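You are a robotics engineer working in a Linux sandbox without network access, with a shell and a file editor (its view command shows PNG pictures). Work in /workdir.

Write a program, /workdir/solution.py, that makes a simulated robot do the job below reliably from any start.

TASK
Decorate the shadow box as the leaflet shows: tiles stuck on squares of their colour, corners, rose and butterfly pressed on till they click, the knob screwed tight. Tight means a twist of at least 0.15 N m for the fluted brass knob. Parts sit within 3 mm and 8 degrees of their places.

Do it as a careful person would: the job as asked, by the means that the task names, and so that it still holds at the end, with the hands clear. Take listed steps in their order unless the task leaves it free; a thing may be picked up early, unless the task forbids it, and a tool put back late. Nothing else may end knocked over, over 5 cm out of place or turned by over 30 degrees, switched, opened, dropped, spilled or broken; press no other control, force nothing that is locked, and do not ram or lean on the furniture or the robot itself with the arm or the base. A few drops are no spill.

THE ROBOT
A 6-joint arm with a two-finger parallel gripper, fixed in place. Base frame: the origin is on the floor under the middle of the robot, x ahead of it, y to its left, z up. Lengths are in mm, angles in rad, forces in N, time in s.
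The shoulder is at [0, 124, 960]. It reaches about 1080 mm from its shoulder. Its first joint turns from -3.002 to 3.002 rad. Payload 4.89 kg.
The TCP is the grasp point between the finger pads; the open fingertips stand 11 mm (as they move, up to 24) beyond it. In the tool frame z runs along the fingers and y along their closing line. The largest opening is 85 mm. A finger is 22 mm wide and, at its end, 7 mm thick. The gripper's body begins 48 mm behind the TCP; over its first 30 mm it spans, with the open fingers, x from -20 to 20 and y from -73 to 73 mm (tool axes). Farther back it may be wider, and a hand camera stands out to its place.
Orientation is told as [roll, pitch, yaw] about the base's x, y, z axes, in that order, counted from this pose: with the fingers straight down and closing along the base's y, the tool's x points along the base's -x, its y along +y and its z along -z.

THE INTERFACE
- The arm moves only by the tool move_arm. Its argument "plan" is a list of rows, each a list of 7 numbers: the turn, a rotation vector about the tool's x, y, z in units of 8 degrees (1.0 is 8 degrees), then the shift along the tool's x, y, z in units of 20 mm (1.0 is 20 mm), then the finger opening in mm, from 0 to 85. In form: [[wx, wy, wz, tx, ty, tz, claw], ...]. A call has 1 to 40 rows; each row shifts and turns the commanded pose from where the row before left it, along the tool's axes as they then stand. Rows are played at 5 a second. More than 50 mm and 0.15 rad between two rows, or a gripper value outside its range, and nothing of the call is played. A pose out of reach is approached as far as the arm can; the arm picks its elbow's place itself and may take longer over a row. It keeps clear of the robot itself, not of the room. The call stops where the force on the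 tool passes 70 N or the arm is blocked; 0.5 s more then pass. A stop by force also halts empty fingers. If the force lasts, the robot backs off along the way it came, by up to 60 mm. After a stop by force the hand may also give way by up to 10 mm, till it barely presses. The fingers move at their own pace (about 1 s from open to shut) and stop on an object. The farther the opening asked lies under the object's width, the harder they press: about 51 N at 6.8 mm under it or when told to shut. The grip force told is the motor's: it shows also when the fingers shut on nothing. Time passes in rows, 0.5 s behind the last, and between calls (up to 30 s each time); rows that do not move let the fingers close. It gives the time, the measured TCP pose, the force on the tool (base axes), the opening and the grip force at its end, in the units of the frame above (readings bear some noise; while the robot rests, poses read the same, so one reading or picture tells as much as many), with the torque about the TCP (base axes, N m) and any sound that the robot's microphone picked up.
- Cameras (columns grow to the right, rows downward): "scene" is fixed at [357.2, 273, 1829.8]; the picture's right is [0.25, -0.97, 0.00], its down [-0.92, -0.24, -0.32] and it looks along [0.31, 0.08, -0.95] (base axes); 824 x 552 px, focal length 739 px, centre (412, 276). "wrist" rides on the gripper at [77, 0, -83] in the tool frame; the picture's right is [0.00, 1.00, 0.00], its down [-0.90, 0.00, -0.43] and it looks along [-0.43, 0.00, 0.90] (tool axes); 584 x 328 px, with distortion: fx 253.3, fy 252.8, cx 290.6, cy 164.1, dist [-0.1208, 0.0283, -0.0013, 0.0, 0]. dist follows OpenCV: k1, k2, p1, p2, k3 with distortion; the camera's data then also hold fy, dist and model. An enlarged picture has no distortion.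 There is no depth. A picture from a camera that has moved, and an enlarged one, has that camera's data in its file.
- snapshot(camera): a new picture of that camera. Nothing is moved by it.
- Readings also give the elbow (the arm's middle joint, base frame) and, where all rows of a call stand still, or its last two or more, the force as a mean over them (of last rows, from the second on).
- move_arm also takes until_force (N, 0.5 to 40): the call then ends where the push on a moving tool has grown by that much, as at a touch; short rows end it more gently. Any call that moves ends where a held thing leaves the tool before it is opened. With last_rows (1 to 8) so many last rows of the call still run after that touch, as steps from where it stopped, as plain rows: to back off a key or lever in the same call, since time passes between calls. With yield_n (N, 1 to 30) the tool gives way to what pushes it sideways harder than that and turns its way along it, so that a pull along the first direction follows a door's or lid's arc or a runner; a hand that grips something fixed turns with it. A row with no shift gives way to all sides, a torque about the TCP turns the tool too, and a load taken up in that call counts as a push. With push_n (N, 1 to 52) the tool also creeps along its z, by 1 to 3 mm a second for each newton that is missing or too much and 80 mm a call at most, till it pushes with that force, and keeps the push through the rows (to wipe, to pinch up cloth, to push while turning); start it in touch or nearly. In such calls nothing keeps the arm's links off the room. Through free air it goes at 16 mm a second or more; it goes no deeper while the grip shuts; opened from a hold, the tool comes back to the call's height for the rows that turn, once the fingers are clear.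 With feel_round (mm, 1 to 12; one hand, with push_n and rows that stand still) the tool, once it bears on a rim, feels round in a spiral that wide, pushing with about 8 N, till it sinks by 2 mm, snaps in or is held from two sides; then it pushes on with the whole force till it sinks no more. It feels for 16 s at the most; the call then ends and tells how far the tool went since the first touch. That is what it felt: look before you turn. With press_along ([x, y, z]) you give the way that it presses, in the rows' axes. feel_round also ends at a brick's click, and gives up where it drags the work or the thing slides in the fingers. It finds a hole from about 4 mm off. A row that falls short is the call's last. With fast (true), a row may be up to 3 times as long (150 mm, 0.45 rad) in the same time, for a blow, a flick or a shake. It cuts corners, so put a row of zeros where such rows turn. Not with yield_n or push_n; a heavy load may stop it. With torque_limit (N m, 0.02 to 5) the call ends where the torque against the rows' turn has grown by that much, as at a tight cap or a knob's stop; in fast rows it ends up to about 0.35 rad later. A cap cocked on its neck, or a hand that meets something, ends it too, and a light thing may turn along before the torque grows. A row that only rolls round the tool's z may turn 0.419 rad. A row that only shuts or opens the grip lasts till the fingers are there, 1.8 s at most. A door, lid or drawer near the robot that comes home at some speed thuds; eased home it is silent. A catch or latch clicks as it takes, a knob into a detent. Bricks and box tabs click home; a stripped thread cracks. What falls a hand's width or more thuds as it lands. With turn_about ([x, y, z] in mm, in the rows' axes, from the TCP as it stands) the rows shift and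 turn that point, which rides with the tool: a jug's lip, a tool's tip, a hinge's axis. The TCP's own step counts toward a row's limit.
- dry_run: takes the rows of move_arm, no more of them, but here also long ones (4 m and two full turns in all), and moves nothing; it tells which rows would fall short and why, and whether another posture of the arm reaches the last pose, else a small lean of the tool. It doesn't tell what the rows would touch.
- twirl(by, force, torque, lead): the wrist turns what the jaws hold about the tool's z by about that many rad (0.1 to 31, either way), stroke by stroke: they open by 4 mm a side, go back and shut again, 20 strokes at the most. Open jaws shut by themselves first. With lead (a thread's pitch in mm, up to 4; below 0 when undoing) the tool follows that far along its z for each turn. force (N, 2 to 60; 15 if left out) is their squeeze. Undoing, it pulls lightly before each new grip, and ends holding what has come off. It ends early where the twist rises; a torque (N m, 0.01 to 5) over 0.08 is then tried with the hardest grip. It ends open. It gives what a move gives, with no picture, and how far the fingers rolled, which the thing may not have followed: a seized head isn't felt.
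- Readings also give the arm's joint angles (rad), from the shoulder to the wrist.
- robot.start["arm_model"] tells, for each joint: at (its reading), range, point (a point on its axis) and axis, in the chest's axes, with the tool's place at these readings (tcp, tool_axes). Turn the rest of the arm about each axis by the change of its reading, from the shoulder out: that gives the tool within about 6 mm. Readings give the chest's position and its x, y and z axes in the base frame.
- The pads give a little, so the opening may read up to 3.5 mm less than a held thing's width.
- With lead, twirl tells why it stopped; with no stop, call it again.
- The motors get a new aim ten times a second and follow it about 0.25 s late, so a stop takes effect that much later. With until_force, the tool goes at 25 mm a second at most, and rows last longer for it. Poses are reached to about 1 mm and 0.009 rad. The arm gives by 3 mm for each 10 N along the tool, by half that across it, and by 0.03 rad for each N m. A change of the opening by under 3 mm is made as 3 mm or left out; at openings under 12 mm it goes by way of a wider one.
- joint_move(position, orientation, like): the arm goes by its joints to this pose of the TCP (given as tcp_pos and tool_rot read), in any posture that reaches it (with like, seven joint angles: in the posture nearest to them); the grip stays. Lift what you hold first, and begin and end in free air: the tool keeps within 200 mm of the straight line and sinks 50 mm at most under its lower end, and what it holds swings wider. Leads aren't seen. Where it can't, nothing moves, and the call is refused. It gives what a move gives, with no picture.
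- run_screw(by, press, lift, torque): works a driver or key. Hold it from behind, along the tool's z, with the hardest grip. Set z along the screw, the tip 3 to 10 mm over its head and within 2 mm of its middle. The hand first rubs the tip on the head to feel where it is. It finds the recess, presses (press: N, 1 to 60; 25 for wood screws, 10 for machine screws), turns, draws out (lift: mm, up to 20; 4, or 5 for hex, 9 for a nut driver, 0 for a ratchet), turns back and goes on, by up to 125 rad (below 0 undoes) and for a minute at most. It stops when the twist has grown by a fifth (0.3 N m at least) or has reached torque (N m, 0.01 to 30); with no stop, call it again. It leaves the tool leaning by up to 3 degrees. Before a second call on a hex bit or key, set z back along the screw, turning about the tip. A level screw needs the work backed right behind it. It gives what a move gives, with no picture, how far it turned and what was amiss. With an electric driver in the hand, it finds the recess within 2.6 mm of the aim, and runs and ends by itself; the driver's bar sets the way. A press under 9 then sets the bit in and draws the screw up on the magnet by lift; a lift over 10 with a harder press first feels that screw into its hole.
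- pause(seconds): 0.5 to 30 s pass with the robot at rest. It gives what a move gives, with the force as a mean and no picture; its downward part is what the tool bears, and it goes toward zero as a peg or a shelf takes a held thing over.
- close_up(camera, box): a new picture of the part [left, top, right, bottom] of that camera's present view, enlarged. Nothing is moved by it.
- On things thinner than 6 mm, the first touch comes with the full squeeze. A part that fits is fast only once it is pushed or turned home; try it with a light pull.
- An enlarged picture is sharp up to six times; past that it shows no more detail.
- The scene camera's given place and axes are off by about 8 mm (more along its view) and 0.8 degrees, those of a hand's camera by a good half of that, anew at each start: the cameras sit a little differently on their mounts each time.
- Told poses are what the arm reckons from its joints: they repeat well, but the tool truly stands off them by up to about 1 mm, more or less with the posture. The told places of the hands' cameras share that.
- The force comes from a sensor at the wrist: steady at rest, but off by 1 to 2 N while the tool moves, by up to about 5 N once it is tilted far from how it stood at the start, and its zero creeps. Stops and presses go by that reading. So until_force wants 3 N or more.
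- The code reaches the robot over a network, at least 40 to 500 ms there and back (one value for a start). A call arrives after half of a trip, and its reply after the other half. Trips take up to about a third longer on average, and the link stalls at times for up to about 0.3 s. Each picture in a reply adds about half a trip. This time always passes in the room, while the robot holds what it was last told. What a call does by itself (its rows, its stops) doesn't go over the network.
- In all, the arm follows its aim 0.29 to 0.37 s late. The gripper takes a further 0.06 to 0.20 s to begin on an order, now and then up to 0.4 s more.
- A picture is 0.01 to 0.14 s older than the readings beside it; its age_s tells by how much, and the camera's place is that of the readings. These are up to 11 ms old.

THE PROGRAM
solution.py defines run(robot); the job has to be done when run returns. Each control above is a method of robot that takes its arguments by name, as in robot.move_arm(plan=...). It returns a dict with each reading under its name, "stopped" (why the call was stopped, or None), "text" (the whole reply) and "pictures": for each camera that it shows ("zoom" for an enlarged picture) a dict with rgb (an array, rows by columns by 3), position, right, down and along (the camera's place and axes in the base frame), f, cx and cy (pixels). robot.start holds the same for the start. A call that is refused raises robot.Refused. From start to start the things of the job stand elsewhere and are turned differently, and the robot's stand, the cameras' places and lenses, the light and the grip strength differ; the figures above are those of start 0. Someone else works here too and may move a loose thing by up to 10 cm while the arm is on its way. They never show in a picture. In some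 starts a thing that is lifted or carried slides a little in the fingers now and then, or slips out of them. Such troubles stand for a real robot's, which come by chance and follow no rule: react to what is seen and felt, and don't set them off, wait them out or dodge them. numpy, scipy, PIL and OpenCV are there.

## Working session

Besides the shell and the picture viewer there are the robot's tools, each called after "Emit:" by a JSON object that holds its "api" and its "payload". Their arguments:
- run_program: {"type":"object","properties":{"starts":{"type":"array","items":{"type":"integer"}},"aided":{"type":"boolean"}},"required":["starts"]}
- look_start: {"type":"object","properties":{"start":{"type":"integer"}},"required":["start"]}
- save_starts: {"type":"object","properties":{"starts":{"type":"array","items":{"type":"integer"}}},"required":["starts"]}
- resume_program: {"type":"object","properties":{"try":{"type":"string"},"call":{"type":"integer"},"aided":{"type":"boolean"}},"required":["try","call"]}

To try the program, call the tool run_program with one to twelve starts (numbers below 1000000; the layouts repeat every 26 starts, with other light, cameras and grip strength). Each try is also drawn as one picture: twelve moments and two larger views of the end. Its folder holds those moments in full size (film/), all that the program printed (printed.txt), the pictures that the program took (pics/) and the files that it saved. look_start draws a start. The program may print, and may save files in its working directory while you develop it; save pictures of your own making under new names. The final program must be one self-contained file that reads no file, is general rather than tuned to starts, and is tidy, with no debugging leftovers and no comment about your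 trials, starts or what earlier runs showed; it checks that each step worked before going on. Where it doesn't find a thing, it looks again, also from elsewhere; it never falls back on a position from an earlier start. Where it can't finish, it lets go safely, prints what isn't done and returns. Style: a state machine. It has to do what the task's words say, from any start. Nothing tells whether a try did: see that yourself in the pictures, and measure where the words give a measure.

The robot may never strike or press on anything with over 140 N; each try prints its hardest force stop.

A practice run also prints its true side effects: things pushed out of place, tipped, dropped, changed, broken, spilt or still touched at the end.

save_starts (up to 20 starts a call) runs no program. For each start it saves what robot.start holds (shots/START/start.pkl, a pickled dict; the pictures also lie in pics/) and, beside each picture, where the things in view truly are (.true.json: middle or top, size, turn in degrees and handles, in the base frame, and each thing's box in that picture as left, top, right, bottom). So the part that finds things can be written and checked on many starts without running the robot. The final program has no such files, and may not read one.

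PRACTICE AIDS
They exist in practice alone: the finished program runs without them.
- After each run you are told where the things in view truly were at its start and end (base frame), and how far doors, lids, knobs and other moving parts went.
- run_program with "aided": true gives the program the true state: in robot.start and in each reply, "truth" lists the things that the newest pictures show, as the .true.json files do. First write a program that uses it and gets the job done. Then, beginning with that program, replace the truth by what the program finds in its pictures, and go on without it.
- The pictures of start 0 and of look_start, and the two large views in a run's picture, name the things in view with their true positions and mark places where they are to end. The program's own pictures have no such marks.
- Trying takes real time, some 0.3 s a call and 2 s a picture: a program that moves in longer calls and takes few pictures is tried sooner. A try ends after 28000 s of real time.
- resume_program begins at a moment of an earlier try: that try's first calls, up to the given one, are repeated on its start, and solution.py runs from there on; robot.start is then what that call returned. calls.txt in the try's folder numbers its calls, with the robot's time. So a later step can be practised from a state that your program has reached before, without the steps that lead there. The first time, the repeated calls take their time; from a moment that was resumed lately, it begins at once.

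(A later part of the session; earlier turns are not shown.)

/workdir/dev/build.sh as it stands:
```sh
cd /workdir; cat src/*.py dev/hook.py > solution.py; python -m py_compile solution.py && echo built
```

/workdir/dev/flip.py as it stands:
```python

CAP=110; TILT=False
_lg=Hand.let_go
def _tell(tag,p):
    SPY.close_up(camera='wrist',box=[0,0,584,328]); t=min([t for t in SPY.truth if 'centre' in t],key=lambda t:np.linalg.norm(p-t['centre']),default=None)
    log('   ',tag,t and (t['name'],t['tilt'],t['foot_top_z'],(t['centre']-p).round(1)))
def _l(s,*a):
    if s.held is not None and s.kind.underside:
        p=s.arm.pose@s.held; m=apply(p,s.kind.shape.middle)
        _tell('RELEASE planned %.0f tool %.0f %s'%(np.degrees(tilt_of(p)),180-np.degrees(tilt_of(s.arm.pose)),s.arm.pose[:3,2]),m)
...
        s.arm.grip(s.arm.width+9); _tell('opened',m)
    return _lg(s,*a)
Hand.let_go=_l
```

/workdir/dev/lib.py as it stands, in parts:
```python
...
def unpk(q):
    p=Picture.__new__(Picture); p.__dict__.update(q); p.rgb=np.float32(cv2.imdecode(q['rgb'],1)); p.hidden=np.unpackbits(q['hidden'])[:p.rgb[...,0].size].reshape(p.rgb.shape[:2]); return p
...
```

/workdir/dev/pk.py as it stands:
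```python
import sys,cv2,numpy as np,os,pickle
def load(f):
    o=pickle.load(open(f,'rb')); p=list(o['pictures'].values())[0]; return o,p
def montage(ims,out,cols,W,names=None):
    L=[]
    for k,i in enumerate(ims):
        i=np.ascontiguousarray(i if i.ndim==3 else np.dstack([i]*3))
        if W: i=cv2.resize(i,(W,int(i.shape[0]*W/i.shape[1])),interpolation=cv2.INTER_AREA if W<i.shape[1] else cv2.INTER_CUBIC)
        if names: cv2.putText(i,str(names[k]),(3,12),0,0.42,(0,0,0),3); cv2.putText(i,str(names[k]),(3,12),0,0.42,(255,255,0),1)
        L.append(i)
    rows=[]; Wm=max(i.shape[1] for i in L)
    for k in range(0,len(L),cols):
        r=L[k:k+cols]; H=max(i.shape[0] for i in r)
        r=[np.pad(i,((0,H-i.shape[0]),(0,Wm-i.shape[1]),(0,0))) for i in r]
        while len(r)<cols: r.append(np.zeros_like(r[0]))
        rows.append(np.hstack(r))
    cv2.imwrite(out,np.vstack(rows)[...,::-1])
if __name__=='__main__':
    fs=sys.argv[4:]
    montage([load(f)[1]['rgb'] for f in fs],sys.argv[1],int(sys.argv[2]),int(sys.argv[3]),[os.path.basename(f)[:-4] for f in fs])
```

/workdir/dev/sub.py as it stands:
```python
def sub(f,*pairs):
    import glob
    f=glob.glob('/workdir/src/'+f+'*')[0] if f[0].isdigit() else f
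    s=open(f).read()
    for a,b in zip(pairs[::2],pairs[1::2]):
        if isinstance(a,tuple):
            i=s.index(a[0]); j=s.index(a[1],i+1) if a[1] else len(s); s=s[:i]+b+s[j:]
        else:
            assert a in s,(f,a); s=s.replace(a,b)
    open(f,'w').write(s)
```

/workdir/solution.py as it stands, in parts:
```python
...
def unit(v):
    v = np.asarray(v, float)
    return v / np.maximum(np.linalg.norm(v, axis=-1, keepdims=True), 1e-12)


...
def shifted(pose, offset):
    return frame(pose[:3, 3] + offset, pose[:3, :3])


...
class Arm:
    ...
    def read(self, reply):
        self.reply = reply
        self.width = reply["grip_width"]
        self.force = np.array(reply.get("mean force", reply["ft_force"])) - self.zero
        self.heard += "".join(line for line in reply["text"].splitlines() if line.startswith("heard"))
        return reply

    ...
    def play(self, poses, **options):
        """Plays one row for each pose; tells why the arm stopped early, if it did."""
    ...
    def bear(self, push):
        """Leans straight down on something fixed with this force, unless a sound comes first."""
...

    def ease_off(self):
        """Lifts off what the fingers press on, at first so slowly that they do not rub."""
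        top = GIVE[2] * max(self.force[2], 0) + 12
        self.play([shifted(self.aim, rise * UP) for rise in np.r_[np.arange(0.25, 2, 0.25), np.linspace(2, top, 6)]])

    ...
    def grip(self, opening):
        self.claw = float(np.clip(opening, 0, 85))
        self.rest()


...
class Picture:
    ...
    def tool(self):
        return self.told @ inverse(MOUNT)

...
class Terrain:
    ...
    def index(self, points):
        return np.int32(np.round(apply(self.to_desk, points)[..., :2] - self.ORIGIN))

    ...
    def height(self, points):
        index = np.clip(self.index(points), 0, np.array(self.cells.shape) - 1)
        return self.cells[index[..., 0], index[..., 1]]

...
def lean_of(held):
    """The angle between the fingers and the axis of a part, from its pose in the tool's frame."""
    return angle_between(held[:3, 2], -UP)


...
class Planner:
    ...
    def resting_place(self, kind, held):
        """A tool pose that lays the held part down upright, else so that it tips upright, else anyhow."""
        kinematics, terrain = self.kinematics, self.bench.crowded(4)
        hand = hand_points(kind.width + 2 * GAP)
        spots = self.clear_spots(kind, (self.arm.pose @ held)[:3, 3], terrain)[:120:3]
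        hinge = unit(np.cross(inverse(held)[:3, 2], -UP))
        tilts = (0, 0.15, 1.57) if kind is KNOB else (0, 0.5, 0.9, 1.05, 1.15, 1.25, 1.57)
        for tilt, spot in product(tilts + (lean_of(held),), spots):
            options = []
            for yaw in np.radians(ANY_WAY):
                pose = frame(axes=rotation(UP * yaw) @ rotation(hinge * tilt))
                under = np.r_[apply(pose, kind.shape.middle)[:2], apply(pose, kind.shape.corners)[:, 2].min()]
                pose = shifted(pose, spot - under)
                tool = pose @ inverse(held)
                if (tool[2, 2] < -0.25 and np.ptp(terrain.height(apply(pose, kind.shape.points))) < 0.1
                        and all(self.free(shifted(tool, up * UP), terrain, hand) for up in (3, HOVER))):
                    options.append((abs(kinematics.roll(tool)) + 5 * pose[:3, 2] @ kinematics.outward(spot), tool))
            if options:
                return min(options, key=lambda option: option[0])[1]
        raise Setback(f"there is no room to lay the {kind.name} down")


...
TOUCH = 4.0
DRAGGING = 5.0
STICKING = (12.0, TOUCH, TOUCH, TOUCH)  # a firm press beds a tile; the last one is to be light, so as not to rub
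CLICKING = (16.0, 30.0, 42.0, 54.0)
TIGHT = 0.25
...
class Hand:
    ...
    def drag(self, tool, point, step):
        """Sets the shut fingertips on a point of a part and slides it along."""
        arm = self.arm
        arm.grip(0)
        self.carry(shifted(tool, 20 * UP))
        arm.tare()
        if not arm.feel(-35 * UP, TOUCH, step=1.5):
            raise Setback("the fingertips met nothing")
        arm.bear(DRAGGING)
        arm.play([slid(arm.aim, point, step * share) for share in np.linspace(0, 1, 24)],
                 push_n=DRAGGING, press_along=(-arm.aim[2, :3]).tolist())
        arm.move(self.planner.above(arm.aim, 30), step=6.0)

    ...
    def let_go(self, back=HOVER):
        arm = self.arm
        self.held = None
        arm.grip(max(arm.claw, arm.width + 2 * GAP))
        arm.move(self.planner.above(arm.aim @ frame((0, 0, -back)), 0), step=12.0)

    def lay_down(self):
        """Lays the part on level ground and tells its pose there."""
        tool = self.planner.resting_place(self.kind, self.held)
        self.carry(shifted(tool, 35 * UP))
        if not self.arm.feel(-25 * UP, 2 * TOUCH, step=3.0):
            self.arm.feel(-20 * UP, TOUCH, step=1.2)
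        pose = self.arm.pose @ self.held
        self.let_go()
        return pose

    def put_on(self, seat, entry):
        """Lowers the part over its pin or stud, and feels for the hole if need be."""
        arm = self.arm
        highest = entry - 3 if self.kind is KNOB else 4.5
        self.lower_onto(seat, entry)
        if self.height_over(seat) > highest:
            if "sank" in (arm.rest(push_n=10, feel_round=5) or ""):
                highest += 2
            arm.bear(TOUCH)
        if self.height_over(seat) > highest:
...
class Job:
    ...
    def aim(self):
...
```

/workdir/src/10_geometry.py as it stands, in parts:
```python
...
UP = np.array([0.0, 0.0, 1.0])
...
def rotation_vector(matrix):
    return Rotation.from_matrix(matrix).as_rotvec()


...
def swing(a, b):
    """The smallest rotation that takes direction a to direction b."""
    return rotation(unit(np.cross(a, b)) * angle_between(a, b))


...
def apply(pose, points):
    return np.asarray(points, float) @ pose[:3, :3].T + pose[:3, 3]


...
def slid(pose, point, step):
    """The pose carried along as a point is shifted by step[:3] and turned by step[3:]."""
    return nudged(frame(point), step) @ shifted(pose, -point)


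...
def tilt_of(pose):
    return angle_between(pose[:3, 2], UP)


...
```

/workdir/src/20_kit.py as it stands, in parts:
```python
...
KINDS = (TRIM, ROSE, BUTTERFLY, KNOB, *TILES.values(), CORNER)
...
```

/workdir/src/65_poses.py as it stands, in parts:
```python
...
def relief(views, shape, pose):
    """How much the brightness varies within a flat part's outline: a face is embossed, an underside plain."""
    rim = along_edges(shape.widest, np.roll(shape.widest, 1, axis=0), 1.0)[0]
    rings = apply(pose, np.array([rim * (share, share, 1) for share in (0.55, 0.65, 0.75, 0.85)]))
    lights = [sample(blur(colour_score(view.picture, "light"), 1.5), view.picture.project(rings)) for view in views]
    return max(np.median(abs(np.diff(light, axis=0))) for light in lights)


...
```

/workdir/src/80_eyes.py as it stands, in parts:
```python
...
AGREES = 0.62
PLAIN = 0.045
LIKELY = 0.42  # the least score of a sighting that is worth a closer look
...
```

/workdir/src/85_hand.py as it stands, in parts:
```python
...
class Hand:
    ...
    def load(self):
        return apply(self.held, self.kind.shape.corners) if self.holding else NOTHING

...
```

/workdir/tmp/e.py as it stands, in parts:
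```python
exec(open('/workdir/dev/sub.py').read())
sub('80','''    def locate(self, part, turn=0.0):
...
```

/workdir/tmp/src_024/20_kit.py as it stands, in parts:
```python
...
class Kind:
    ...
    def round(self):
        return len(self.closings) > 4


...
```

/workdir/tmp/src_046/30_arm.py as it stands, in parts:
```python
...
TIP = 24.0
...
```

Emit:
{"api": "resume_program", "payload": {"try": "048_start302", "call": 310, "aided": true}}

```text
start 302: the program ran to its end; ended at 781 s after 53 calls; force stops 0; side effects: none; picture: runs/054_start302/film.png
truly, at the start (base frame, mm): gessoed shadow box middle [562.0, 362.0, 758.0], turned -86.0 degrees; teal pearl tile middle [507.0, 173.0, 742.0], turned 57.0 degrees; pink pearl tile middle [624.0, 185.0, 734.0], turned 102.0 degrees; teal pearl tile middle [684.0, 74.0, 743.0], turned -40.0 degrees; pink pearl tile middle [706.0, -25.0, 743.0], turned 87.0 degrees; teal pearl tile middle [737.0, 26.0, 740.0], turned 100.0 degrees; pink pearl tile middle [490.0, 54.0, 743.0], turned -95.0 degrees; teal pearl tile middle [443.0, 56.0, 740.0], turned -152.0 degrees; pink pearl tile middle [441.0, 139.0, 739.0], turned 54.0 degrees; teal pearl tile middle [637.0, -39.0, 739.0], turned 150.0 degrees; pink pearl tile middle [564.0, -46.0, 734.0], turned 61.0 degrees; filigree corner middle [428.0, 739.0, 737.0], turned 87.0 degrees; filigree corner middle [469.0, 664.0, 744.0], turned -141.0 degrees; filigree corner middle [623.0, 782.0, 736.0], turned 59.0 degrees; filigree corner middle [643.0, 557.0, 744.0], turned -97.0 degrees; brass keyhole trim middle [799.0, 672.0, 734.0], turned 43.0 degrees
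truly, at the end (base frame, mm): gessoed shadow box middle [562.0, 362.0, 758.0], turned -86.0 degrees; teal pearl tile middle [507.0, 173.0, 742.0], turned 57.0 degrees; pink pearl tile middle [624.0, 185.0, 734.0], turned 102.0 degrees; teal pearl tile middle [684.0, 74.0, 743.0], turned -40.0 degrees; pink pearl tile middle [706.0, -25.0, 743.0], turned 87.0 degrees; teal pearl tile middle [737.0, 26.0, 740.0], turned 100.0 degrees; pink pearl tile middle [490.0, 54.0, 743.0], turned -95.0 degrees; teal pearl tile middle [443.0, 56.0, 740.0], turned -152.0 degrees; pink pearl tile middle [441.0, 139.0, 739.0], turned 54.0 degrees; teal pearl tile middle [637.0, -39.0, 739.0], turned 150.0 degrees; pink pearl tile middle [564.0, -46.0, 734.0], turned 61.0 degrees; filigree corner middle [505.0, 409.0, 757.0], turned 29.0 degrees; filigree corner middle [592.0, 603.0, 744.0], turned 62.0 degrees; filigree corner middle [526.0, 516.0, 736.0], turned -90.0 degrees; filigree corner middle [499.0, 496.0, 736.0], turned -51.0 degrees; brass keyhole trim middle [799.0, 672.0, 734.0], turned 43.0 degrees
LOCATE: no corner lies where one seemed to
crash
SCORE ['corn 69.2/-35/180', 'corn 160.5/-25/46', 'corn 218.6/65/46', 'corn 143.6/-86/180', 'keyh 333.7/-129/0']
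```

```bash
cd /workdir; grep -E "RELEASE|opened|grasp|!!" runs/054_start302/log.txt
```

```text
  !! locate Setback('no corner lies where one seemed to') w 85.1
   grasp open 24.0 lean 150 tooltilt 30 roll -1.0 slack 175
    RELEASE planned 90 tool 60 [ 0.6  -0.62 -0.5 ] ('filigree corner', 91, [738.0, 803.0], array([4., 4., 1.]))
    opened ('filigree corner', 180, [738.0, 750.0], array([ 11., -22., -25.]))
   grasp open 24.0 lean 150 tooltilt 29 roll -1.5 slack 193
    RELEASE planned 90 tool 60 [ 0.61 -0.61 -0.5 ] ('filigree corner', 91, [738.0, 803.0], array([3.9, 2.7, 0. ]))
    opened ('filigree corner', 180, [738.0, 750.0], array([ 26.9, -26.3, -26. ]))
```

```bash
cd /workdir; python - <<'E'
s=open('dev/flip.py').read()
s=s.replace("        s.arm.grip(s.arm.width+9)","""        arm=s.arm; back=-unit(p[:3,2]*(1,1,0))*22; arm.bear(10)
        arm.play([shifted(arm.aim,back*k) for k in np.linspace(0,1,16)],push_n=10,press_along=(-arm.aim[2,:3]).tolist())
        _tell('RELEASE dragged %s w %.1f'%(arm.force,arm.width),m)
        s.arm.grip(s.arm.width+9)""")
open('dev/flip.py','w').write(s)
E
sh dev/build.sh; cat dev/flip.py >> solution.py
```

```text
built
```

Emit:
{"api": "resume_program", "payload": {"try": "048_start302", "call": 310, "aided": true}}

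```text
start 302: the program ran to its end; ended at 770 s after 50 calls; force stops 0; side effects: none; picture: runs/055_start302/film.png
truly, at the start (base frame, mm): gessoed shadow box middle [562.0, 362.0, 758.0], turned -86.0 degrees; teal pearl tile middle [507.0, 173.0, 742.0], turned 57.0 degrees; pink pearl tile middle [624.0, 185.0, 734.0], turned 102.0 degrees; teal pearl tile middle [684.0, 74.0, 743.0], turned -40.0 degrees; pink pearl tile middle [706.0, -25.0, 743.0], turned 87.0 degrees; teal pearl tile middle [737.0, 26.0, 740.0], turned 100.0 degrees; pink pearl tile middle [490.0, 54.0, 743.0], turned -95.0 degrees; teal pearl tile middle [443.0, 56.0, 740.0], turned -152.0 degrees; pink pearl tile middle [441.0, 139.0, 739.0], turned 54.0 degrees; teal pearl tile middle [637.0, -39.0, 739.0], turned 150.0 degrees; pink pearl tile middle [564.0, -46.0, 734.0], turned 61.0 degrees; filigree corner middle [428.0, 739.0, 737.0], turned 87.0 degrees; filigree corner middle [469.0, 664.0, 744.0], turned -141.0 degrees; filigree corner middle [623.0, 782.0, 736.0], turned 59.0 degrees; filigree corner middle [643.0, 557.0, 744.0], turned -97.0 degrees; brass keyhole trim middle [799.0, 672.0, 734.0], turned 43.0 degrees
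truly, at the end (base frame, mm): gessoed shadow box middle [562.0, 362.0, 758.0], turned -86.0 degrees; teal pearl tile middle [507.0, 173.0, 742.0], turned 57.0 degrees; pink pearl tile middle [624.0, 185.0, 734.0], turned 102.0 degrees; teal pearl tile middle [684.0, 74.0, 743.0], turned -40.0 degrees; pink pearl tile middle [706.0, -25.0, 743.0], turned 87.0 degrees; teal pearl tile middle [737.0, 26.0, 740.0], turned 100.0 degrees; pink pearl tile middle [490.0, 54.0, 743.0], turned -95.0 degrees; teal pearl tile middle [443.0, 56.0, 740.0], turned -152.0 degrees; pink pearl tile middle [441.0, 139.0, 739.0], turned 54.0 degrees; teal pearl tile middle [637.0, -39.0, 739.0], turned 150.0 degrees; pink pearl tile middle [564.0, -46.0, 734.0], turned 61.0 degrees; filigree corner middle [505.0, 409.0, 757.0], turned 29.0 degrees; filigree corner middle [526.0, 675.0, 744.0], turned -14.0 degrees; filigree corner middle [526.0, 516.0, 736.0], turned -90.0 degrees; filigree corner middle [499.0, 496.0, 736.0], turned -51.0 degrees; brass keyhole trim middle [799.0, 672.0, 734.0], turned 43.0 degrees
LOCATE: no corner lies where one seemed to
crash
SCORE ['corn 69.2/-35/180', 'corn 160.5/-25/46', 'corn 218.6/65/46', 'corn 143.6/-86/180', 'keyh 333.7/-129/0']
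```

Emit:
{"api": "resume_program", "payload": {"try": "040_start196", "call": 710, "aided": true}}

```text
start 196: the program ran to its end; ended at 1284 s after 49 calls; force stops 0; side effects: none; picture: runs/056_start196/film.png
truly, at the start (base frame, mm): gessoed shadow box middle [510.0, 391.0, 758.0], turned -92.0 degrees; teal pearl tile middle [404.0, 135.0, 743.0], turned 13.0 degrees; pink pearl tile middle [652.0, 193.0, 743.0], turned -68.0 degrees; teal pearl tile middle [591.0, 73.0, 743.0], turned -32.0 degrees; pink pearl tile middle [526.0, 4.0, 734.0], turned 27.0 degrees; teal pearl tile middle [698.0, 122.0, 734.0], turned 7.0 degrees; pink pearl tile middle [415.0, 45.0, 743.0], turned 33.0 degrees; teal pearl tile middle [552.0, 206.0, 743.0], turned 62.0 degrees; pink pearl tile middle [472.0, 216.0, 743.0], turned 168.0 degrees; teal pearl tile middle [537.0, 48.0, 743.0], turned 9.0 degrees; pink pearl tile middle [675.0, 80.0, 743.0], turned 6.0 degrees; filigree corner middle [439.0, 735.0, 744.0], turned -90.0 degrees; filigree corner middle [439.0, 677.0, 744.0], turned 0.0 degrees; filigree corner middle [550.0, 829.0, 736.0], turned -76.0 degrees; filigree corner middle [476.0, 613.0, 744.0], turned 173.0 degrees; brass keyhole trim middle [606.0, 726.0, 742.0], turned 164.0 degrees
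truly, at the end (base frame, mm): gessoed shadow box middle [509.0, 391.0, 758.0], turned -92.0 degrees; teal pearl tile middle [408.0, 424.0, 770.0], turned 88.0 degrees; pink pearl tile middle [405.0, 335.0, 771.0], turned -92.0 degrees; teal pearl tile middle [512.0, 494.0, 771.0], turned -2.0 degrees; pink pearl tile middle [541.0, 494.0, 771.0], turned 88.0 degrees; teal pearl tile middle [406.0, 362.0, 770.0], turned 88.0 degrees; pink pearl tile middle [406.0, 394.0, 770.0], turned 89.0 degrees; teal pearl tile middle [572.0, 492.0, 770.0], turned 88.0 degrees; pink pearl tile middle [482.0, 495.0, 770.0], turned 178.0 degrees; teal pearl tile middle [452.0, 496.0, 771.0], turned -1.0 degrees; pink pearl tile middle [409.0, 453.0, 771.0], turned 88.0 degrees; filigree corner middle [410.0, 496.0, 772.0], turned -90.0 degrees; filigree corner middle [404.0, 292.0, 772.0], turned -2.0 degrees; filigree corner middle [608.0, 286.0, 772.0], turned 89.0 degrees; filigree corner middle [614.0, 490.0, 772.0], turned 179.0 degrees; brass keyhole trim middle [438.0, 731.0, 742.0], turned 137.0 degrees
LOCATE: no keyhole trim lies where one seemed to
crash
SCORE ['teal 2.2/0/0', 'keyh 385.5/131/0']
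```

```bash
cd /workdir; grep -E "RELEASE|opened|grasp|!!" runs/055_start302/log.txt runs/056_start196/log.txt | cut -c19-
```

```text
log.txt:  !! locate Setback('no corner lies where one seemed to') w 85.1
log.txt:   grasp open 24.0 lean 150 tooltilt 30 roll -1.0 slack 174
log.txt:    RELEASE planned 90 tool 60 [ 0.62 -0.61 -0.5 ] ('filigree corner', 90, [738.0, 803.0], array([3.7, 3.1, 1.4]))
log.txt:    RELEASE dragged [-0.8 -4.2  4.2] w 36.4 ('filigree corner', 52, [738.0, 796.0], array([-13.3,  17.1,  -2.6]))
log.txt:    opened ('filigree corner', 0, [738.0, 750.0], array([-29.3,  32.1, -25.6]))
log.txt:   grasp open 24.0 lean 0 tooltilt 0 roll 0.4 slack 123
log.txt:   grasp open 39.0 lean 150 tooltilt 30 roll -0.1 slack 265
log.txt:    RELEASE planned 90 tool 60 [ 0.62 -0.61 -0.5 ] ('brass keyhole trim', 90, [738.0, 862.0], array([ 0.5, -0.8,  1.6]))
log.txt:    RELEASE dragged [2.7 2.3 6.2] w 30.1 ('brass keyhole trim', 70, [738.0, 857.0], array([-15.5,  14.2,  -0.4]))
log.txt:    opened ('brass keyhole trim', 0, [738.0, 746.0], array([-31.5,  29.2, -56.4]))
log.txt:  !! locate Setback('no keyhole trim lies where one seemed to') w 85.1
log.txt:   grasp open 39.0 lean 0 tooltilt 0 roll 1.7 slack 102
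```

```bash
cd /workdir; cat src/10_geometry.py | sed -n '1,97p' | grep -n "def " ; grep -n "def slid" -A6 src/10_geometry.py; grep -n "def swing" -A6 src/10_geometry.py; python - <<'E'
exec(open('dev/sub.py').read())
sub('30','''    def ease_off(self):''','''    def rub(self, point, step, push):
        """Leans down with this force, and takes a point that moves with the tool a step along."""
        self.bear(push)
        self.play([slid(self.aim, point, step * share) for share in np.linspace(0, 1, 24)],
                  push_n=push, press_along=(-self.aim[2, :3]).tolist())

    def ease_off(self):''')
sub('85','''        arm.bear(DRAGGING)
        arm.play([slid(arm.aim, point, step * share) for share in np.linspace(0, 1, 24)],
                 push_n=DRAGGING, press_along=(-arm.aim[2, :3]).tolist())
''','''        arm.rub(point, step, DRAGGING)
''',
'''DRAGGING = 5.0
''','''DRAGGING = 5.0
TRAILING = 10.0
''',
'''        pose = self.arm.pose @ self.held
        self.let_go()
        return pose
''','''        pose = self.arm.pose @ self.held
        if self.kind.underside and tilt_of(pose) < 2:
            pose = self.tip_back(pose)
        self.let_go()
        return pose

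    def tip_back(self, pose):
        """Trails a part that stands on end, so that it swivels face up in the fingers; tells how it will lie."""
        foot = min(apply(pose, self.kind.shape.corners), key=lambda corner: corner[2])
        way = 0.65 * (pose[2, 3] - foot[2])
        self.arm.rub(foot, np.r_[-way * unit(pose[:2, 2]), 0, 0, 0, 0], TRAILING)
        return slid(pose, foot, np.r_[0, 0, 0, rotation_vector(swing(pose[:3, 2], UP))])
''')
sub('75','''        for tilt, spot in product(tilts + (lean_of(held),), spots):
''','''        tilts, fall = (tilts[-1:], kind.shape.radius) if kind.underside else (tilts, 0)
        for tilt, spot in product(tilts + (lean_of(held),), spots):
''',
"pose = shifted(pose, spot - under)","pose = shifted(pose, spot - under + pose[:3, 2] * (fall, fall, 0))",
'''                if (tool[2, 2] < -0.25 and np.ptp(terrain.height(apply(pose, kind.shape.points))) < 0.1
''','''                if (tool[2, 2] < -0.25 and abs(terrain.height(apply(pose, kind.shape.points)) - spot[2]).max() < 0.1
''')
s=open('dev/flip.py').read()
a=s.index("        arm=s.arm; back"); b=s.index("        s.arm.grip(s.arm.width+9)")
open('dev/flip.py','w').write(s[:a]+s[b:])
E
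sed -i 's/CAP=110/CAP=200/' dev/flip.py; sh dev/build.sh; python dev/t46.py; cat dev/flip.py >> solution.py; cat dev/drop.py
```

```text
22:def unit(v):
27:def wrap(angle, period=2 * np.pi):
31:def heading(angle):
35:def rotation(vector):
39:def rotation_vector(matrix):
43:def angle_between(a, b):
47:def swing(a, b):
52:def frame(origin=(0, 0, 0), axes=None, yaw=0.0):
59:def inverse(pose):
63:def apply(pose, points):
67:def shifted(pose, offset):
71:def nudged(pose, step):
76:def slid(pose, point, step):
81:def difference(pose, other):
86:def yaw_of(pose):
90:def tilt_of(pose):
94:def grid(*axes):
76:def slid(pose, point, step):
77-    """The pose carried along as a point is shifted by step[:3] and turned by step[3:]."""
78-    return nudged(frame(point), step) @ shifted(pose, -point)
79-
80-
81-def difference(pose, other):
82-    """The step that nudges other onto pose."""
47:def swing(a, b):
48-    """The smallest rotation that takes direction a to direction b."""
49-    return rotation(unit(np.cross(a, b)) * angle_between(a, b))
50-
51-
52-def frame(origin=(0, 0, 0), axes=None, yaw=0.0):
53-    pose = np.eye(4)
built
048_start302 12 corner a 0.74 tilt 179 [-53. 172.  12.] [-1.2 -0.6 -0.3] no grasp
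048_start302 14 corner a 0.88 tilt 179 [ 24. 224.  20.] [-1.1 -0.5  0. ] gap 0 lean 145; lay tilt 90 tool 55 (0s)
048_start302 33 corner a 0.96 tilt 177 [ 64. 246.  19.] [ 0.4 -1.2 -0.2] gap 0 lean 150; lay tilt 90 tool 60 (0s)
048_start302 36 corner a 0.97 tilt 178 [ 87. 283.  20.] [-0.5 -0.7 -0.2] gap 0 lean 145; lay tilt 90 tool 55 (0s)
048_start302 60 corner a 0.65 tilt 176 [-90. 156.  12.] [-1.1 -0.6  0.6] no grasp
048_start302 72 keyhole trim a 0.71 tilt 177 [124.  18.   8.] [-1.1  0.1  0.8] no grasp
048_start302 119 butterfly a 0.83 tilt 179 [-94. 195.  20.]  gap 0 lean 150; lay tilt 90 tool 60 (0s)
048_start300 49 keyhole trim a 0.93 tilt 180 [ 25. -11.  14.] [0.7 0.  0.3] no grasp
040_start196 133 keyhole trim a 0.99 tilt 179 [ 19. 196.  16.] [ 1.2  0.4 -0.2] gap 0 lean 150; lay tilt 90 tool 60 (0s)
040_start196 134 keyhole trim a 1.00 tilt 179 [ 19. 197.  16.] [1.7 0.6 0.1] gap 0 lean 150; lay tilt 90 tool 60 (0s)
040_start196 142 keyhole trim a 0.99 tilt 179 [-13. 187.  16.] [ 1.   0.4 -0.3] gap 0 lean 150; lay tilt 90 tool 60 (0s)

CAP=2600; TILT=False
_survey=Job.survey
def _s(j):
    r=_survey(j); b=j.bench; global _RNG,_JOB
    _RNG=np.random.default_rng(int(abs(b.box[0,3])*1000)); _JOB=j
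    b.places=b.places[10:]; j.unreviewed=[]
    return r
Job.survey=_s
_DROPS={}
_move=Arm.move
def _carry(s,tool):
    way=s.planner.route(tool,s.load); a=s.arm
    if s.holding and s.planner.bench.over_box(tool[:3,3],30) and _DROPS.get(s.kind,0)<{CORNER:6,TRIM:3,BUTTERFLY:3}.get(s.kind,1):
        _DROPS[s.kind]=_DROPS.get(s.kind,0)+1; poses=[]
        for p,q in zip([a.aim]+way,way): poses+=a.kinematics.between(p,q,42)
        n=min(int(_RNG.integers(2,12)),len(poses)); a.play(poses[:n]); c=a.claw; a.grip(c+16); a.grip(c)
        log('  FORCED',s.kind.name,n,len(poses),apply(inverse(s.planner.bench.desk),a.pose[:3,3]))
        raise Setback('forced drop')
    a.move(*way)
Hand.carry=_carry
_search=Job.search
def _se(j):
    if j.searches<2 and j.effort<90: return _search(j)
    p=j.open_places()[0]; log('  GIVEN UP',p.kind.name); print('GIVEN UP',p.kind.name)
    for t in _LOST.values():
        if p.kind.name.split()[0] in t['name']: log('    ',t['centre'],t['tilt'],apply(inverse(j.bench.desk),t['centre']))
    j.bench.places.remove(p); j.searches=j.effort=0
    if p.kind is TRIM: j.bench.places=[q for q in j.bench.places if q.kind is not KNOB]
    return State.CHOOSE
Job.search=_se
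_choose=Job.choose
Job.choose=lambda j:State.SEARCH if j.effort>=90 and j.open_places() else _choose(j)
_LOST={}
def _note(r,s,*a,**k):
    if k.get('lost'): _LOST.clear()
    _LOST.update({(t['name'],*t['centre']):t for t in SPY.truth if 'centre' in t})
_wrap(Eyes,'survey',_note)
Hand.screw=lambda s:None
Job.rescrew=lambda j:(setattr(j.place,'done',True),State.CHOOSE)[1]
```

Emit:
{"api": "resume_program", "payload": {"try": "040_start196", "call": 710, "aided": true}}

```text
start 196: the program ran to its end; ended at 1519 s after 93 calls; force stops 0; side effects: none; picture: runs/057_start196/film.png
truly, at the start (base frame, mm): gessoed shadow box middle [510.0, 391.0, 758.0], turned -92.0 degrees; teal pearl tile middle [404.0, 135.0, 743.0], turned 13.0 degrees; pink pearl tile middle [652.0, 193.0, 743.0], turned -68.0 degrees; teal pearl tile middle [591.0, 73.0, 743.0], turned -32.0 degrees; pink pearl tile middle [526.0, 4.0, 734.0], turned 27.0 degrees; teal pearl tile middle [698.0, 122.0, 734.0], turned 7.0 degrees; pink pearl tile middle [415.0, 45.0, 743.0], turned 33.0 degrees; teal pearl tile middle [552.0, 206.0, 743.0], turned 62.0 degrees; pink pearl tile middle [472.0, 216.0, 743.0], turned 168.0 degrees; teal pearl tile middle [537.0, 48.0, 743.0], turned 9.0 degrees; pink pearl tile middle [675.0, 80.0, 743.0], turned 6.0 degrees; filigree corner middle [439.0, 735.0, 744.0], turned -90.0 degrees; filigree corner middle [439.0, 677.0, 744.0], turned 0.0 degrees; filigree corner middle [550.0, 829.0, 736.0], turned -76.0 degrees; filigree corner middle [476.0, 613.0, 744.0], turned 173.0 degrees; brass keyhole trim middle [606.0, 726.0, 742.0], turned 164.0 degrees
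truly, at the end (base frame, mm): gessoed shadow box middle [509.0, 391.0, 758.0], turned -91.0 degrees; teal pearl tile middle [408.0, 424.0, 770.0], turned 88.0 degrees; pink pearl tile middle [404.0, 335.0, 771.0], turned -92.0 degrees; teal pearl tile middle [511.0, 494.0, 771.0], turned -1.0 degrees; pink pearl tile middle [541.0, 494.0, 771.0], turned 88.0 degrees; teal pearl tile middle [406.0, 363.0, 770.0], turned 89.0 degrees; pink pearl tile middle [406.0, 394.0, 770.0], turned 89.0 degrees; teal pearl tile middle [572.0, 493.0, 770.0], turned 88.0 degrees; pink pearl tile middle [481.0, 495.0, 770.0], turned 178.0 degrees; teal pearl tile middle [452.0, 496.0, 771.0], turned -1.0 degrees; pink pearl tile middle [408.0, 453.0, 771.0], turned 88.0 degrees; filigree corner middle [410.0, 496.0, 772.0], turned -90.0 degrees; filigree corner middle [404.0, 292.0, 772.0], turned -2.0 degrees; filigree corner middle [608.0, 287.0, 772.0], turned 89.0 degrees; filigree corner middle [614.0, 491.0, 772.0], turned 179.0 degrees; brass keyhole trim middle [612.0, 388.0, 770.0], turned -91.0 degrees
crash
SCORE ['pink 2.4/1/0']
```

```bash
cd /workdir; grep -vE "bear|survey" runs/057_start196/log.txt | cut -c1-190 | head -60
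```

```text
LOCATE #710 keyhole trim
   locate[0] #714 keyhole trim agree 0.56 [560.1 595.2 739.2] yaw 47 tilt 0.0 | truth d [1.05 0.23 0.23] yaw -179.9 tilt 180
   grasp open 39.0 lean 150 tooltilt 30 roll -0.1 slack 265
   fit[1] #717 TRIM_UNDER agree 0.98 d(tool) [-0.03  0.29  0.01] [-0. -0. -0.] | truth d [0.8  0.58 2.82] yaw 0.1 tilt 180
   took w 30.1 [ 6.79  0.   21.07]
  LAY_DOWN #723 
   #729 move_arm {'push_n': 10.0} z790.3 F [-3.0, -1.8, 1.3] M [0.27, 0.08, -0.51] w 30.1 
    RELEASE planned 90 tool 61 [-0.84  0.23 -0.49] ('brass keyhole trim', 51, [738.0, 840.0], array([-1.5,  1.2,  4.2]))
    opened ('brass keyhole trim', 0, [738.0, 746.0], array([ 10.5,  -2.8, -42.8]))
LOCATE #734 keyhole trim
   locate[2] #738 keyhole trim agree 0.97 [459.5 704.6 737.3] yaw -16 tilt 0.0 | truth d [ 1.47 -0.39 -1.68] yaw 0.1 tilt 0
   grasp open 39.0 lean 0 tooltilt 0 roll -2.0 slack 117
   fit[3] #741 TRIM_SHAPE agree 0.99 d(tool) [-0.22  0.16  0.  ] [-0.  0. -0.] | truth d [ 1.22 -0.48 -1.68] yaw 0.2 tilt 0
   took w 30.1 [-0.27  0.   25.05]
  AIM #746 
   fit[4] #748 BOX_TOP agree 0.71 d(tool) [ 0.29  0.52 -0.  ] [ 0. -0. -0.] | truth d [1.02 0.09 6.97] yaw 0.3 tilt 0
   fit[5] #749 PIN agree 1.00 d(tool) [-0.55  0.13 -0.  ] [-0.  0.  0.] 
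   fit[6] #750 TRIM_SHAPE agree 0.71 d(tool) [-1.29  0.02 -0.  ] [-0.   0.   0.5] | truth d [0.84 0.16 1.14] yaw -0.2 tilt 0
   fit[7] #750 TRIM_SHAPE agree 0.95 d(tool) [-1.63  0.09  3.22] [-0.   0.   0.5] | truth d [ 0.79  0.49 -2.08] yaw -0.1 tilt 0
  FASTEN #750 
   put_on [0.03 0.22 0.05] F [-0.98 -0.24  6.23]
   fit[8] #763 BOX_TOP agree 0.71 d(tool) [ 0.46 -0.06  0.  ] [ 0. -0. -0.] | truth d [0.96 0.19 6.97] yaw 0.4 tilt 0
   fit[9] #764 TRIM_SHAPE agree 0.99 d(tool) [ 0.12  0.07 -0.  ] [ 0.  -0.  -0.5] | truth d [ 0.85  0.11 -1.98] yaw -0.2 tilt 0
LOCATE #764 knob
   locate[10] #768 knob agree 0.92 [390.7 794.2 729. ] yaw 13 tilt 0.0 
   grasp open 38.5 lean 0 tooltilt 0 roll 0.0 slack 66
   fit[11] #771 KNOB_SHAPE agree 0.95 d(tool) [0.12 0.07 0.  ] [-0. -0.  0.] 
   took w 29.6 [-0.58  0.   37.13]
  AIM #776 
   fit[12] #778 BOX_TOP agree 0.71 d(tool) [-0.1   0.05 -0.  ] [ 0.  -0.  -0.1] | truth d [1.03 0.28 6.97] yaw 0.4 tilt 0
   fit[13] #779 KNOB_SHAPE agree 0.78 d(tool) [-0.29  0.   -0.  ] [-0. -0.  0.] 
  FASTEN #779 
   put_on [0.41 0.16 7.85] F [-0.24 -0.73  5.18]
   #794 twirl {'by': 18.85, 'lead': 1.0, 'force': 20.0, 'torque': 0.25} z816.5 F [-0.24, -0.01, 0.82] M [-0.03, -0.04, -0.02] w 44.0 fingers rolled: 18.326 | strokes: 7
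   #795 twirl {'by': 18.85, 'lead': 1.0, 'force': 20.0, 'torque': 0.25} z815.8 F [-0.01, 0.11, 0.52] M [-0.04, 0.01, -0.03] w 44.0 fingers rolled: 15.708 | strokes: 6
   #796 twirl {'by': 18.85, 'lead': 1.0, 'force': 20.0, 'torque': 0.25} z815.7 F [-0.16, 0.12, 0.62] M [-0.03, -0.02, -0.02] w 44.0 fingers rolled: 3.927 | strokes: 4 | stopped: the twist at
Traceback (most recent call last):
  File "solution.py", line 2061, in run
    try: job.run()
         ~~~~~~~^^
  File "solution.py", line 1750, in run
    state = getattr(self, state.name.lower())()
  File "solution.py", line 2045, in g
    if time.time()-_T0>CAP: raise RuntimeError('real time cap')
                            ^^^^^^^^^^^^^^^^^^^^^^^^^^^^^^^^^^^
RuntimeError: real time cap

real 566.5399477481842 {'move_arm': 219.35503935813904, 'close_up': 9.561972379684448, 'twirl': 333.0349340438843} cpu 5.58309854
SCORE teal 1.6/0/0 pink 0.7/1/0 teal 0.5/0/0 pink 0.8/1/0 teal 1.3/1/0 pink 1.1/1/0 teal 2.0/1/0 pink 1.3/0/0 teal 0.7/0/0 pink 2.4/1/0 corn 1.8/-1/0 corn 1.8/1/0 corn 1.3/0/0 corn 1.3/0/0 k
```

```bash
cd /workdir; python - <<'E'
exec(open('dev/sub.py').read())
sub('85','''        way = 0.65 * (pose[2, 3] - foot[2])
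''','''        way = 0.7 * (apply(self.arm.pose, TIP * UP) - foot)[2]
''')
E
sh dev/build.sh; nproc; cat dev/lib.py; ls dev; ls -d runs/04[0-8]_* | wc -l
```

```text
built
2
import glob,sys,pickle,time,json
sys.path.insert(0,'/workdir/dev')
from pk import montage,load
for _f in sorted(glob.glob('/workdir/src/*.py')): exec(compile(open(_f).read(),_f,'exec'))
np.set_printoptions(precision=2,suppress=True,linewidth=170)
def D(s): return pickle.load(open(glob.glob(f'/workdir/runs/00[89]_start{s}/data.pkl')[0],'rb'))
def white_of(d):
    p=Picture(d['pics'].get('cal0_0') or d['pics']['cal0'],d['C']); pts=np.array([(a*sx,b*sy,0) for a,b in ((90,90),(95,118),(118,95)) for sx in(1,-1) for sy in (1,-1)])
    px=p.project(apply(d['B'],pts)); c=np.median(sample(blur(p.rgb,2),px[p.shows(px)][None])[0],0); return c/c[1]
def overlay(view,shape,pose,crop=1.25,size=230,gain=1.3):
    p=view.picture; im=np.uint8(np.clip(p.rgb*gain,0,255)); c=p.project(apply(pose,shape.middle)); r=crop*shape.radius*p.scale_at(apply(pose,shape.middle)); k=size/2/r
    M=np.array([[k,0,size/2-k*c[0]],[0,k,size/2-k*c[1]]]); im=cv2.warpAffine(im,M,(size,size),flags=cv2.INTER_CUBIC)
    pts,n,px,w=view.edges(shape,pose,0.3)
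    for q,ww in zip(p.project(apply(pose,pts)),w):
        q=M@[*q,1]; cv2.circle(im,(int(q[0]*8),int(q[1]*8)),4,(0,255,0) if ww>0.5 else (255,0,0),-1,cv2.LINE_AA,3)
    return im
def unpk(q):
    p=Picture.__new__(Picture); p.__dict__.update(q); p.rgb=np.float32(cv2.imdecode(q['rgb'],1)); p.hidden=np.unpackbits(q['hidden'])[:p.rgb[...,0].size].reshape(p.rgb.shape[:2]); return p
def RUN(r): return pickle.load(open(glob.glob(f'/workdir/runs/{r}*/data.pkl')[0],'rb'))
def views_of(f): return [View(unpk(q),f['colours']) for q in f['pics']]
def setup(r,at=None):
    d=RUN(r); n=max(k for k in d['snaps'] if at is None or k<=at); s=pickle.loads(d['snaps'][n])
    class R: start=d['start']
    arm=Arm(R); arm.read(s['reply']); arm.__dict__.update(s['arm']); b=Bench(s['desk'],s['box']); b.heaps=s['heaps']; b.places=leaflet([c if c in TILES else 'pink' for c in (s['colours']+['pink']*10)[:10]])
    for p,x in zip(b.places,s['done']): p.done=x
    b.loose=[Part([k for k in KINDS if k.name==n][0],p,sc) for n,p,sc in s['loose']]
    return d,arm,b,Planner(arm,b)
def picfile(r,call):
    calls=[int(l.split()[0]) for l in open(f'/workdir/runs/{r}/calls.txt') if 'close_up' in l]
    files=sorted(glob.glob(f'/workdir/runs/{r}/pics/*_zoom.png'),key=lambda f:int(f.split('/')[-1].split('_')[0]))
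    return files[int(np.argmin(abs(np.array(calls)-int(call))))]
ba.py
base.py
boxm.py
brief.sh
build.sh
collect.py
drop.py
e1.py
flip.py
hook.py
lib.py
mont.py
ov.py
ov2.py
pics.py
pk.py
probe.py
resume.txt
short.py
short2.py
slips.py
stick.py
sub.py
t1.py
t10.py
t11.py
t12.py
t13.py
t14.py
t15.py
t16.py
t17.py
t18.py
t19.py
t2.py
t20.py
t21.py
t3.py
t30.py
t31.py
t32.py
t33.py
t34.py
t35.py
t36.py
t37.py
t38.py
t4.py
t40.py
t41.py
t42.py
t43.py
t44.py
t45.py
t46.py
t47.py
t5.py
t6.py
t7.py
t8.py
t9.py
tiles.py
v1.py
v2.py
v3.py
x1.py
x2.py
x3.py
x4.py
x5.py
40
```

```bash
cd /workdir; cat > dev/t48.py <<'E'
exec(open('/workdir/dev/lib.py').read())
import multiprocessing as mp,os
def go(fn):
    out=[]
    try: d=pickle.load(open(fn,'rb'))
    except Exception: return out
    for i,f in enumerate(d.get('fits',[])):
        if f.get('kind') in('corner','keyhole trim','butterfly') and f['agree']>0.5:
            kind=[k for k in KINDS if k.name==f['kind']][0]
            class V:
                def __init__(s,q): s.picture=unpk(q)
            try: r=relief([V(q) for q in f['pics']],kind.shape,f['pose'])
            except Exception as e: continue
            t=f.get('truth'); out.append((kind.name,float(r),t['tilt'] if t else -1,fn.split('/')[-2],i,round(float(f['agree']),2)))
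    return out
with mp.Pool(2) as p: res=sum(p.map(go,sorted(glob.glob('/workdir/runs/0[234]*/data.pkl'))),[])
pickle.dump(res,open('tmp/relief.pkl','wb'))
print(len({r[3] for r in res}),'runs')
for k in('corner','keyhole trim','butterfly'):
    up=sorted([r for r in res if r[0]==k and r[2]<30],key=lambda r:r[1]); dn=sorted([r for r in res if r[0]==k and r[2]>120],key=lambda r:-r[1])
    print(k,len(up),np.percentile([r[1] for r in up],[1,5,50,95]).round(3)*100); print('  lowest upright',[(round(r[1],3),*r[2:]) for r in up[:7]]); print('  highest upturned',len(dn),[(round(r[1],3),*r[2:]) for r in dn[:4]])
E
time python dev/t48.py
```

```text
78 runs
corner 338 [10.1 11.4 14.1 19.7]
  lowest upright [(0.005, -1, '039_start184', 9, 0.52), (0.095, 0, '024_start132', 52, 0.81), (0.095, 12, '048_start301', 22, 0.62), (0.1, 0, '024_start142', 52, 0.92), (0.101, 0, '046_start272', 93, 0.91), (0.104, 19, '027_start172', 82, 0.8), (0.105, 0, '027_start176', 80, 0.83)]
  highest upturned 23 [(0.034, 180, '048_start302', 33, 0.82), (0.032, 153, '048_start302', 54, 0.6), (0.016, 180, '048_start302', 60, 0.52), (0.016, 180, '048_start302', 17, 0.8)]
keyhole trim 258 [ 2.3  8.7 11.  13.6]
  lowest upright [(0.011, -1, '048_start302', 73, 0.51), (0.017, -1, '048_start302', 84, 0.74), (0.018, -1, '048_start302', 90, 0.86), (0.026, -1, '048_start302', 77, 0.88), (0.03, -1, '048_start302', 87, 0.73), (0.031, -1, '048_start302', 75, 0.92), (0.035, -1, '048_start302', 83, 0.8)]
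  highest upturned 56 [(0.023, 168, '040_start196', 137, 0.69), (0.023, 180, '040_start196', 173, 0.91), (0.022, 180, '040_start196', 152, 0.92), (0.021, 180, '040_start196', 149, 0.89)]
butterfly 79 [2.  6.7 8.1 9.4]
  lowest upright [(0.014, -1, '048_start302', 119, 0.8), (0.021, -1, '048_start302', 121, 0.81), (0.066, -1, '048_start301', 92, 0.91), (0.066, -1, '048_start301', 86, 0.68), (0.067, -1, '048_start303', 67, 0.79), (0.072, -1, '020_start1', 92, 0.87), (0.073, -1, '040_start275', 140, 0.87)]
  highest upturned 0 []
real	0m11.266s
user	0m13.774s
sys	0m3.729s
```

```bash
cd /workdir; sed -i 's/^PLAIN = 0.045/PLAIN = 0.04   # a part with less relief than this shows its underside/' src/80_eyes.py; sed -i 's/CAP=2600/CAP=1900/' dev/drop.py; sh dev/build.sh; cat dev/flip.py dev/drop.py >> solution.py
```

```text
built
```

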